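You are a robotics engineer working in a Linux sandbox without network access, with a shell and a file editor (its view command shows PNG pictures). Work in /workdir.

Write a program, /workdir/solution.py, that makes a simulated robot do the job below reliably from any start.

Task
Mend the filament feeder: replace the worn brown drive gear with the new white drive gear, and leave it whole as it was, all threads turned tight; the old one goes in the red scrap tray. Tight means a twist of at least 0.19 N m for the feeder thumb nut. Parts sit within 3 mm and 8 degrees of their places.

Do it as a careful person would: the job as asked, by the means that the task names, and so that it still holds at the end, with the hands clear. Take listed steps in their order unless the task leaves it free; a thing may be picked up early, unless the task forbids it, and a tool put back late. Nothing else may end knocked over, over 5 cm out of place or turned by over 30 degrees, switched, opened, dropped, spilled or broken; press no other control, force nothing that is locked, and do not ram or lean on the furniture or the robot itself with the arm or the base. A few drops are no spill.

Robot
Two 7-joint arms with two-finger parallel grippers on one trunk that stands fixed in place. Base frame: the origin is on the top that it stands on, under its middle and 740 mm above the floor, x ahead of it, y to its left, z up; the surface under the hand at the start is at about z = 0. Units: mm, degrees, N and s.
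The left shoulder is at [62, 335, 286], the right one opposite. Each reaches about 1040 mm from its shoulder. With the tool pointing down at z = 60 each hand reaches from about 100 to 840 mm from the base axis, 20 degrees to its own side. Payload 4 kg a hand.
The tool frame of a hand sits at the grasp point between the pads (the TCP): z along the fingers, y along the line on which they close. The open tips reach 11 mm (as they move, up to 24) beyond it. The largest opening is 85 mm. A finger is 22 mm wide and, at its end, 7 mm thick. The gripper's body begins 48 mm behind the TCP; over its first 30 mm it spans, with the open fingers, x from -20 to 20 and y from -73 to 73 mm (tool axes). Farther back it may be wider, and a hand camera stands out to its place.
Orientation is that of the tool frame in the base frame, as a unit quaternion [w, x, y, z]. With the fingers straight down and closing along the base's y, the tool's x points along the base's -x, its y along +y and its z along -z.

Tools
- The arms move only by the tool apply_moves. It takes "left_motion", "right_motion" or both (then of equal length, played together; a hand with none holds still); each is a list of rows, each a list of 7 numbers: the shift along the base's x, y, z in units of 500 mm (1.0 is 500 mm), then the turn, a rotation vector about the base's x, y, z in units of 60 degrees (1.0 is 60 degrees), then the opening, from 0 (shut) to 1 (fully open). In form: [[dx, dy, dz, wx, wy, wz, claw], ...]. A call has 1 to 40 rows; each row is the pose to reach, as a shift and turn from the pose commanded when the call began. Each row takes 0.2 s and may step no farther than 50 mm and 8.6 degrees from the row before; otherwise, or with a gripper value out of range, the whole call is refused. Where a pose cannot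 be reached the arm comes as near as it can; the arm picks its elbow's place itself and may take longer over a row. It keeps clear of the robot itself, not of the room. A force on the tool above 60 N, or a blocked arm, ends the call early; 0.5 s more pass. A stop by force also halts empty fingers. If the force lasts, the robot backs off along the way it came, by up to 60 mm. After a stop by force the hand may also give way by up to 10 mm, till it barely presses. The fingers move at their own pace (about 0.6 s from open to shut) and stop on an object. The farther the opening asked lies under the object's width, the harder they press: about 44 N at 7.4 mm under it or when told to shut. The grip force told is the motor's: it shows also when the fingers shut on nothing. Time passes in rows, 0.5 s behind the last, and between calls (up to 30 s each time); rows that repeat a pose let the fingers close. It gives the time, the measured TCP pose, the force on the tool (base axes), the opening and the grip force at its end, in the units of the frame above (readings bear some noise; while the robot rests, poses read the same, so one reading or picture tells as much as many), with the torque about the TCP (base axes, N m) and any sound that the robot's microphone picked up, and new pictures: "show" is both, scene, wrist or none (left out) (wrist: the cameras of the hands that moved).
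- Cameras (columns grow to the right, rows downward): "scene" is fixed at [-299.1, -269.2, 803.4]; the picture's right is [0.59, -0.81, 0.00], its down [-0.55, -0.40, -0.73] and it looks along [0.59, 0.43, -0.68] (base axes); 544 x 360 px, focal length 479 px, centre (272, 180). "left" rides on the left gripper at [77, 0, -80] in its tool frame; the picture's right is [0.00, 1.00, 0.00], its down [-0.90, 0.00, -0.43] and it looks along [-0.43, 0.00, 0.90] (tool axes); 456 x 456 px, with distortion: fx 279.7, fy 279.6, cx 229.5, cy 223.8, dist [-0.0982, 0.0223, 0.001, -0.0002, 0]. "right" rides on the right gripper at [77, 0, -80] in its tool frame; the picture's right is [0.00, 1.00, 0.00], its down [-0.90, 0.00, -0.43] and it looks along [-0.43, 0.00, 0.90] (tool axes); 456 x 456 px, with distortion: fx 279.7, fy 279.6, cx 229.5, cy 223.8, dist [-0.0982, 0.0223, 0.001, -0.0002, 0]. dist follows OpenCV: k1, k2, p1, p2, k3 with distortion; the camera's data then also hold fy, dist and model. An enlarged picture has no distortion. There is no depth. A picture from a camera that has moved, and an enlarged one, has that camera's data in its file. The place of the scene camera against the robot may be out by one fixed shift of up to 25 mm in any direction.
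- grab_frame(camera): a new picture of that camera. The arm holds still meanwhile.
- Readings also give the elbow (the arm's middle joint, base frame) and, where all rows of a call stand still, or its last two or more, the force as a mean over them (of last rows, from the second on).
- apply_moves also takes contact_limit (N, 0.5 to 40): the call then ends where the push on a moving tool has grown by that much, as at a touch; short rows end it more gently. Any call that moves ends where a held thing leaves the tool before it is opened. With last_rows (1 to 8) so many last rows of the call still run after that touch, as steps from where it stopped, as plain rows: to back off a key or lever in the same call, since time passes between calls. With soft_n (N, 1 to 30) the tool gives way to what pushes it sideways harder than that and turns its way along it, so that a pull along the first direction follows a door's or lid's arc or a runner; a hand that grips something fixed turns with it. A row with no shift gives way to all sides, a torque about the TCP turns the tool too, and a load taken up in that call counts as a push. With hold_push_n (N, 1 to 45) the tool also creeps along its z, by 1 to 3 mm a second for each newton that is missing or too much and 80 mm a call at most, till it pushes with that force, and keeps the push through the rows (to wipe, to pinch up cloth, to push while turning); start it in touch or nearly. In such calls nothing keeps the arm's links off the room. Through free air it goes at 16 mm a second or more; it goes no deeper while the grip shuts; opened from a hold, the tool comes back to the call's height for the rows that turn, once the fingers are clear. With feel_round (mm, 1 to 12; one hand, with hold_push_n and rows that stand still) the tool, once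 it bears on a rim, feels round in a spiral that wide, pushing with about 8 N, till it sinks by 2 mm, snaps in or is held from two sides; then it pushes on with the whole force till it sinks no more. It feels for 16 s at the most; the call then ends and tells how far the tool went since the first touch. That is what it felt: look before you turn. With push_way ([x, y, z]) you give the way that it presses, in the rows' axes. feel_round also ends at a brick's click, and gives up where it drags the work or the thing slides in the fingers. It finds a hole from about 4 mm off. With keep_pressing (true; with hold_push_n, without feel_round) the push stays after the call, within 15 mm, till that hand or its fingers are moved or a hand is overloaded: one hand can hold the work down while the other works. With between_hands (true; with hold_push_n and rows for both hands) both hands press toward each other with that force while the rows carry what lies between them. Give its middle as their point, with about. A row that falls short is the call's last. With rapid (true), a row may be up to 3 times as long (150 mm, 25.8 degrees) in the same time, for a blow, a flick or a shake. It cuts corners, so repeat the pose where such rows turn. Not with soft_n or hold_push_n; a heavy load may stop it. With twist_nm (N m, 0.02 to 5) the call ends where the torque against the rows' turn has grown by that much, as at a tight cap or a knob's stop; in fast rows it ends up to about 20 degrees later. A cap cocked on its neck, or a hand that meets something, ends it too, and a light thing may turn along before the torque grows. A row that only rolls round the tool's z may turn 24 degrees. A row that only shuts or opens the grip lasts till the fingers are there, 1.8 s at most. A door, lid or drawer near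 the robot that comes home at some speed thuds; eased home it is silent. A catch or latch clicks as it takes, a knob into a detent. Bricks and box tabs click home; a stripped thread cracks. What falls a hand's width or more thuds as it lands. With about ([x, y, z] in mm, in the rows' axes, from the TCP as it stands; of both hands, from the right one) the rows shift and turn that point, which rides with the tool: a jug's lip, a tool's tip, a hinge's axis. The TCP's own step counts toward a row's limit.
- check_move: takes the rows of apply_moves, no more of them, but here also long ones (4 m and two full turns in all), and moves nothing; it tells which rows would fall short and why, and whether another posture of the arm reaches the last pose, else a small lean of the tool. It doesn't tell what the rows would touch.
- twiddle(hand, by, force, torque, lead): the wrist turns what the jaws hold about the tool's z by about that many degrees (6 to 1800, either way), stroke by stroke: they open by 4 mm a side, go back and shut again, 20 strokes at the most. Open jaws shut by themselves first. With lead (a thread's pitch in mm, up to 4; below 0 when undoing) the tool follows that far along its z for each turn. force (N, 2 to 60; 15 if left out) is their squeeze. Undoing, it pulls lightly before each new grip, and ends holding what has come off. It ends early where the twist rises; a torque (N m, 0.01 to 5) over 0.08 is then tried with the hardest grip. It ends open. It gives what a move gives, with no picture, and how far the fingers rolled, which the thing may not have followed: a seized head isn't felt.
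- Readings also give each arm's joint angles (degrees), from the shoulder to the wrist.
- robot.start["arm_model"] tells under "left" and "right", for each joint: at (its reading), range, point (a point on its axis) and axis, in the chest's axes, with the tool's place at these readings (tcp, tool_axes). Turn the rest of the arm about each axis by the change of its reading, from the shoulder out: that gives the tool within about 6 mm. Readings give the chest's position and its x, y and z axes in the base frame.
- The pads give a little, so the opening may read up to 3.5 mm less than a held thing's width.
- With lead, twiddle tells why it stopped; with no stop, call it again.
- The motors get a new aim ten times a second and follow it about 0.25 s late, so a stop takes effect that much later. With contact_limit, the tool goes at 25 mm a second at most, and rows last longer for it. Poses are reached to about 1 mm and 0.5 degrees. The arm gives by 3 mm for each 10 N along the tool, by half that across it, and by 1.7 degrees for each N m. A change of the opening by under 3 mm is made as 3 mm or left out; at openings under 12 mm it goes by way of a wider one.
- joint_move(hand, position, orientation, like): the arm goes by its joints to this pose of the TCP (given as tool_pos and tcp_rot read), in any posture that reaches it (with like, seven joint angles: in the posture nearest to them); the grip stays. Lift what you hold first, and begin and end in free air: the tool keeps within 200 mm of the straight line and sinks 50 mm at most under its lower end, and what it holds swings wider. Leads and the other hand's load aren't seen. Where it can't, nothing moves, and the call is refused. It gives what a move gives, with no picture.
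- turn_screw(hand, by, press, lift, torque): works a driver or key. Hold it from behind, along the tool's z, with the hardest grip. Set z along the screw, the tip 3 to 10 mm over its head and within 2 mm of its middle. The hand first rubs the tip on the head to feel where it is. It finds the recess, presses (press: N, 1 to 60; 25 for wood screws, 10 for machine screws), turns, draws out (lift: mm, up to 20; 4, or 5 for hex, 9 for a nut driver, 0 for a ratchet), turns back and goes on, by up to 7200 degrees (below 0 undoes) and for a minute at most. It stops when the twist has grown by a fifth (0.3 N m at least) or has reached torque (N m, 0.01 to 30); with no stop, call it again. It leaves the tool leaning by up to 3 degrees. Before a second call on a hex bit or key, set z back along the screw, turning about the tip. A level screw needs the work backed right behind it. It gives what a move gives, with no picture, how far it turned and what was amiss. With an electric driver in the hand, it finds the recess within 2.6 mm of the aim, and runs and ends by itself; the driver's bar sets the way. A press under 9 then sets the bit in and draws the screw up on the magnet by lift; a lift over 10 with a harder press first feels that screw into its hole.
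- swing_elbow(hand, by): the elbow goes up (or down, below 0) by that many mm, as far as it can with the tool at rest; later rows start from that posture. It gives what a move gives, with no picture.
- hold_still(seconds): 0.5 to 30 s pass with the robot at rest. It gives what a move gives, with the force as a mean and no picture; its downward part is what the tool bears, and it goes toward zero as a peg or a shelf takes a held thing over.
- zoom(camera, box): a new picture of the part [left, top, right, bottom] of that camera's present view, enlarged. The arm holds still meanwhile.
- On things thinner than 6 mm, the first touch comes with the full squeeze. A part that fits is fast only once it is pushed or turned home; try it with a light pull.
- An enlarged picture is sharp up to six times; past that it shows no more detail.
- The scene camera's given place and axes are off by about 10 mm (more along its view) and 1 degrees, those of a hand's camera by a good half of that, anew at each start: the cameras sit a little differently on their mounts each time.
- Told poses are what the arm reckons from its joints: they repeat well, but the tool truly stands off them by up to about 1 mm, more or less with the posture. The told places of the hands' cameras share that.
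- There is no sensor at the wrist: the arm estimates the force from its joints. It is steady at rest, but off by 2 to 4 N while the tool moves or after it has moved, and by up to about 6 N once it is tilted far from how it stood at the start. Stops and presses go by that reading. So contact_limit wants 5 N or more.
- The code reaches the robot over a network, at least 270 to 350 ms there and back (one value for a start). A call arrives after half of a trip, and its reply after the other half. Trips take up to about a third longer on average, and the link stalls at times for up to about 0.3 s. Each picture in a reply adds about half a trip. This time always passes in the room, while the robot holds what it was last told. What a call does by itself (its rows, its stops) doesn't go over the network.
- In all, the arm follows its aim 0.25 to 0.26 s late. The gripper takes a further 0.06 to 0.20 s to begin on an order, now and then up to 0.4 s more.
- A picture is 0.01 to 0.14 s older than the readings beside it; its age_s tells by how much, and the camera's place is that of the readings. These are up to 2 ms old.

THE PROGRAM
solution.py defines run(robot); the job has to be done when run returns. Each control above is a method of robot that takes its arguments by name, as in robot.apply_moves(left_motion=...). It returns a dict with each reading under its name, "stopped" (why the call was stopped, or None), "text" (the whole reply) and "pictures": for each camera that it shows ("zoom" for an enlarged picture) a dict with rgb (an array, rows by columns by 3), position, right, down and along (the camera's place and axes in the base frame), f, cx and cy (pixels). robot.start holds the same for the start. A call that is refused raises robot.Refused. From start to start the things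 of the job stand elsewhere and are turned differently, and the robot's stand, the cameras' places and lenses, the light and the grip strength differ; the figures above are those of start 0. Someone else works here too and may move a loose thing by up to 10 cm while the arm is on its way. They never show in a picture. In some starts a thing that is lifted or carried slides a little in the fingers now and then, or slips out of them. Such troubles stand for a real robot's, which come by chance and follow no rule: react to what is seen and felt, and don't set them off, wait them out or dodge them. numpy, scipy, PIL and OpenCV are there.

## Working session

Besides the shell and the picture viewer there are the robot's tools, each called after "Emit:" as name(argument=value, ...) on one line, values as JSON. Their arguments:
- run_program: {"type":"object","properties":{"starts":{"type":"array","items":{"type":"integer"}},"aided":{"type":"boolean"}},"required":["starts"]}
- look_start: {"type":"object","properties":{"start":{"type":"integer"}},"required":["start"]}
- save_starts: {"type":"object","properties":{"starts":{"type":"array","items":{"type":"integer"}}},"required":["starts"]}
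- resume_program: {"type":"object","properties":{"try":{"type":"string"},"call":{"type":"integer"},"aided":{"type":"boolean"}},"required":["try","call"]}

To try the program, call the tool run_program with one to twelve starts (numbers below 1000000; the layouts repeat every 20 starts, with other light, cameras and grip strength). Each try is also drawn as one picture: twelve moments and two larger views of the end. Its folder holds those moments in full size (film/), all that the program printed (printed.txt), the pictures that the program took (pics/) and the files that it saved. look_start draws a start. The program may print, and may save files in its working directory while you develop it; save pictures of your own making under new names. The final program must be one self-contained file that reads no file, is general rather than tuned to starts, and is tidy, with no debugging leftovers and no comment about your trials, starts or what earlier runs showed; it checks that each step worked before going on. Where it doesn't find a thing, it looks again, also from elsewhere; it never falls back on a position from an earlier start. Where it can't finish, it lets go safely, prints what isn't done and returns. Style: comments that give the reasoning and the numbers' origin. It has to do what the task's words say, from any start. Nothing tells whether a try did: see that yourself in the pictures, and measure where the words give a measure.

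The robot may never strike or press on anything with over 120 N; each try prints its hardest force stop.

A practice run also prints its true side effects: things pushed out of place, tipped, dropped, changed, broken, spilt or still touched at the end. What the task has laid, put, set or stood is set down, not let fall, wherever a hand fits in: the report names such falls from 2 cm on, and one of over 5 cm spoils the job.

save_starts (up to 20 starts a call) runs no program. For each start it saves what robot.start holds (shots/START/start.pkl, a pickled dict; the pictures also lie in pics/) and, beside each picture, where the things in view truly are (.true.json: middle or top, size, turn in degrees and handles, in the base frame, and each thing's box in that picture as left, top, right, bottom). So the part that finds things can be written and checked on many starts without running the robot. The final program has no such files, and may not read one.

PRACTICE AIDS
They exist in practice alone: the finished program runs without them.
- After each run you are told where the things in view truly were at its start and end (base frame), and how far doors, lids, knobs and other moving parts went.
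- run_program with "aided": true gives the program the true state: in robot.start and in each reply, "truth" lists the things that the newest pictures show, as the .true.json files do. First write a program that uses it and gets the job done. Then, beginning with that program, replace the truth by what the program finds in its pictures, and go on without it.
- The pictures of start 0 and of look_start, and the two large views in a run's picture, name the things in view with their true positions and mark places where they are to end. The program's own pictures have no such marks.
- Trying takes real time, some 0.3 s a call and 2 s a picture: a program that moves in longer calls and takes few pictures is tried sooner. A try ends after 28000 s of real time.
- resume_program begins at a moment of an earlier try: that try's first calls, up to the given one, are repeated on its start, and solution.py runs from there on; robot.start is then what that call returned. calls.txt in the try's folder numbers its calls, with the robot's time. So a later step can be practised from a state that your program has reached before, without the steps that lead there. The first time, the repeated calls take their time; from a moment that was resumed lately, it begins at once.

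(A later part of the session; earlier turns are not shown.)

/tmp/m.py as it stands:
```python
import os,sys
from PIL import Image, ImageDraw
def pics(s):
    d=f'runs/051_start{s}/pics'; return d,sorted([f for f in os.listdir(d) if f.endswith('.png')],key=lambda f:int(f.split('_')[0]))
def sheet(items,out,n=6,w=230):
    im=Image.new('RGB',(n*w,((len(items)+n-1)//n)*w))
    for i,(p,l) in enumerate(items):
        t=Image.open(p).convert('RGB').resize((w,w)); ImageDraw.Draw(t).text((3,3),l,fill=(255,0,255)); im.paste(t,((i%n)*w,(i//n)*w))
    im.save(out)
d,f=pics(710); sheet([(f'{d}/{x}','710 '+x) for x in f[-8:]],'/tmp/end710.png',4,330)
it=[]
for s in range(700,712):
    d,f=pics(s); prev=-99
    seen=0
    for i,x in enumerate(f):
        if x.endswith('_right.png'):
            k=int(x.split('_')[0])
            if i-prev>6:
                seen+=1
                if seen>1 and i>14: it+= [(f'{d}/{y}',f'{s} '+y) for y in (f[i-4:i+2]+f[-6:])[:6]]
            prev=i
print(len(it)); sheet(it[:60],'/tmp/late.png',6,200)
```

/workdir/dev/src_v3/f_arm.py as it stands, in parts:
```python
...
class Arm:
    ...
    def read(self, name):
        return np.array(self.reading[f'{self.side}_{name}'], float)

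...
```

View /tmp/end710.png

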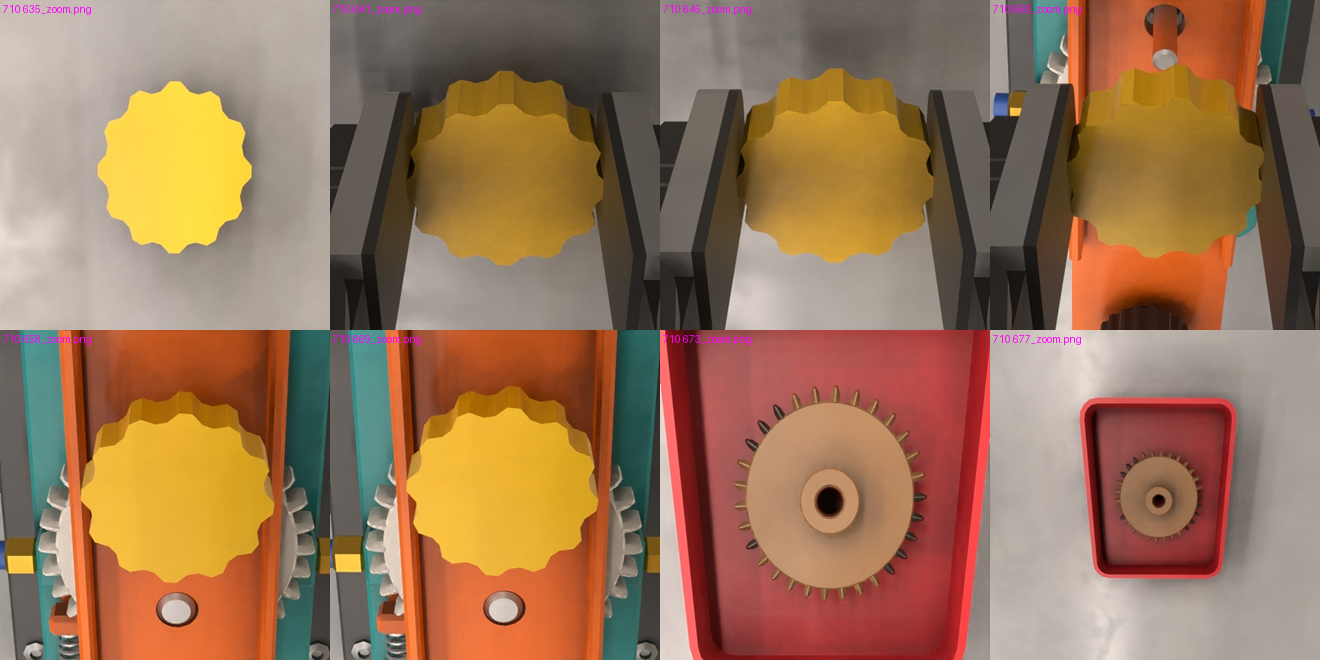

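View /tmp/late.png

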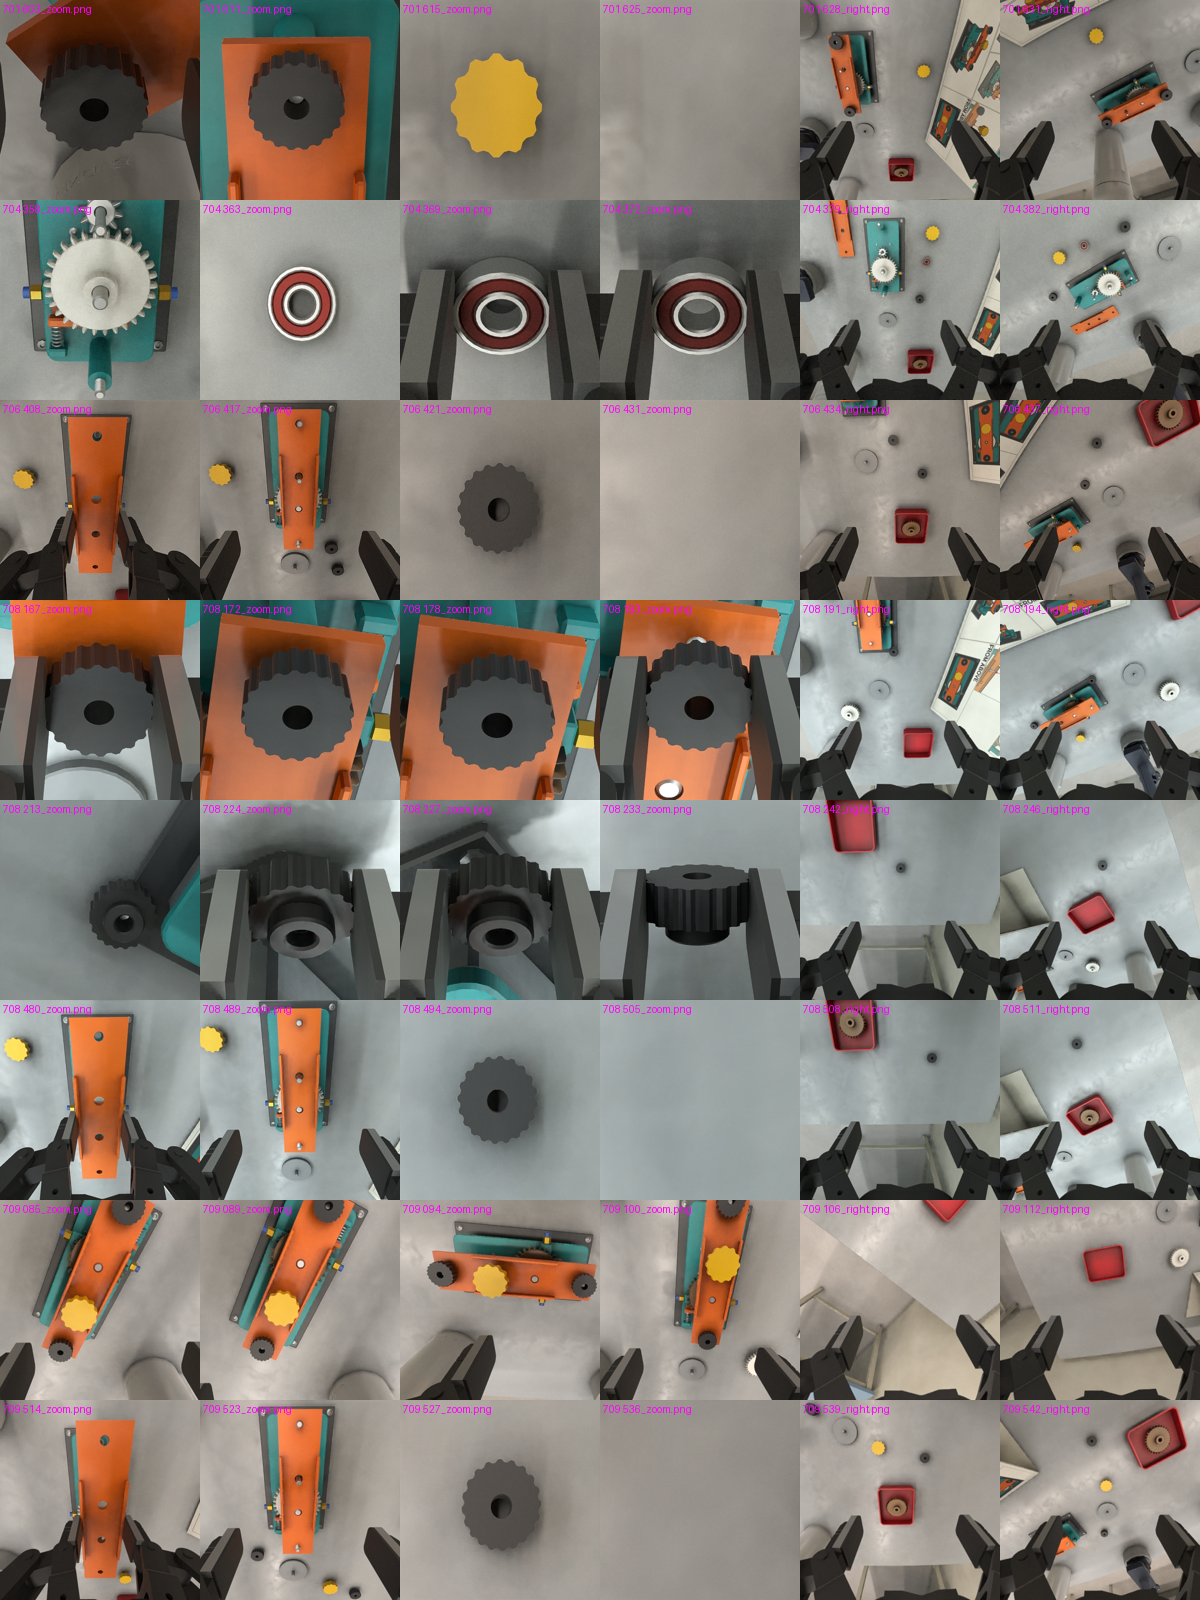

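```bash
cd /workdir; sed -n '370,420p' runs/051_start704/calls.txt | cut -c1-110 | paste - - - | head -20; awk '{$1="";$2="";$3=""; print}' runs/051_start704/calls.txt | sort | uniq -c | sort -rn | head -14
cat > /tmp/m2.py <<'E'
exec(open('/tmp/m.py').read().split('d,f=pics(710)')[0])
d,f=pics(701); a=[x for x in f if 633<=int(x.split('_')[0])<=700][:12]
it=[(f'{d}/{x}','701 '+x) for x in a]
d,f=pics(704); a=[x for x in f if 383<=int(x.split('_')[0])<=460][:12]
it+=[(f'{d}/{x}','704 '+x) for x in a]
sheet(it,'/tmp/l2.png',6,220)
E
python3 /tmp/m2.py
```

```text
370 900.5 s apply_moves	371 901.9 s hold_still	372 902.2 s zoom
373 902.8 s check_move	374 905.0 s apply_moves	375 906.7 s apply_moves
376 908.0 s hold_still	377 908.4 s zoom	378 910.0 s apply_moves
379 911.0 s apply_moves	380 912.0 s apply_moves	381 913.7 s apply_moves
382 915.8 s apply_moves	383 917.2 s apply_moves	384 917.7 s check_move
385 918.9 s apply_moves	386 920.2 s hold_still	387 920.5 s zoom
388 921.1 s check_move	389 922.9 s apply_moves	390 925.0 s apply_moves
391 928.2 s apply_moves	392 929.6 s apply_moves	393 930.8 s apply_moves
394 931.2 s check_move	395 932.9 s apply_moves	396 934.2 s hold_still
397 934.6 s zoom	398 935.2 s check_move	399 937.4 s apply_moves
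400 938.7 s hold_still	401 939.0 s zoom	402 939.6 s check_move
403 941.8 s apply_moves	404 944.5 s apply_moves	405 946.1 s apply_moves
406 947.4 s hold_still	407 947.8 s zoom	408 949.4 s apply_moves
409 950.7 s hold_still	410 951.0 s zoom	411 951.5 s check_move
412 953.9 s apply_moves	413 955.7 s apply_moves	414 957.1 s hold_still
415 957.4 s zoom	416 959.0 s apply_moves	417 960.0 s apply_moves
418 961.0 s apply_moves	419 964.2 s apply_moves	420 965.7 s apply_moves
    318    apply_moves
    109    zoom
    109    hold_still
     95    check_move
     28    twiddle
      9    grab_frame
      5    swing_elbow
```

View /tmp/l2.png

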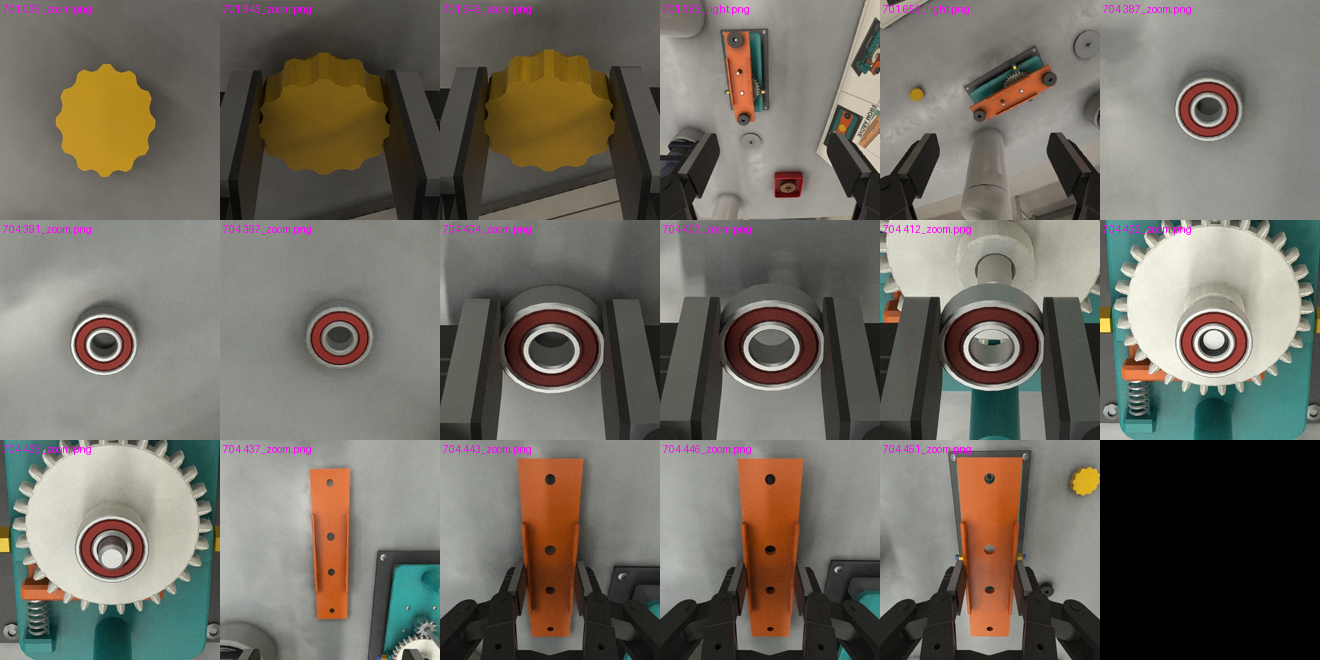

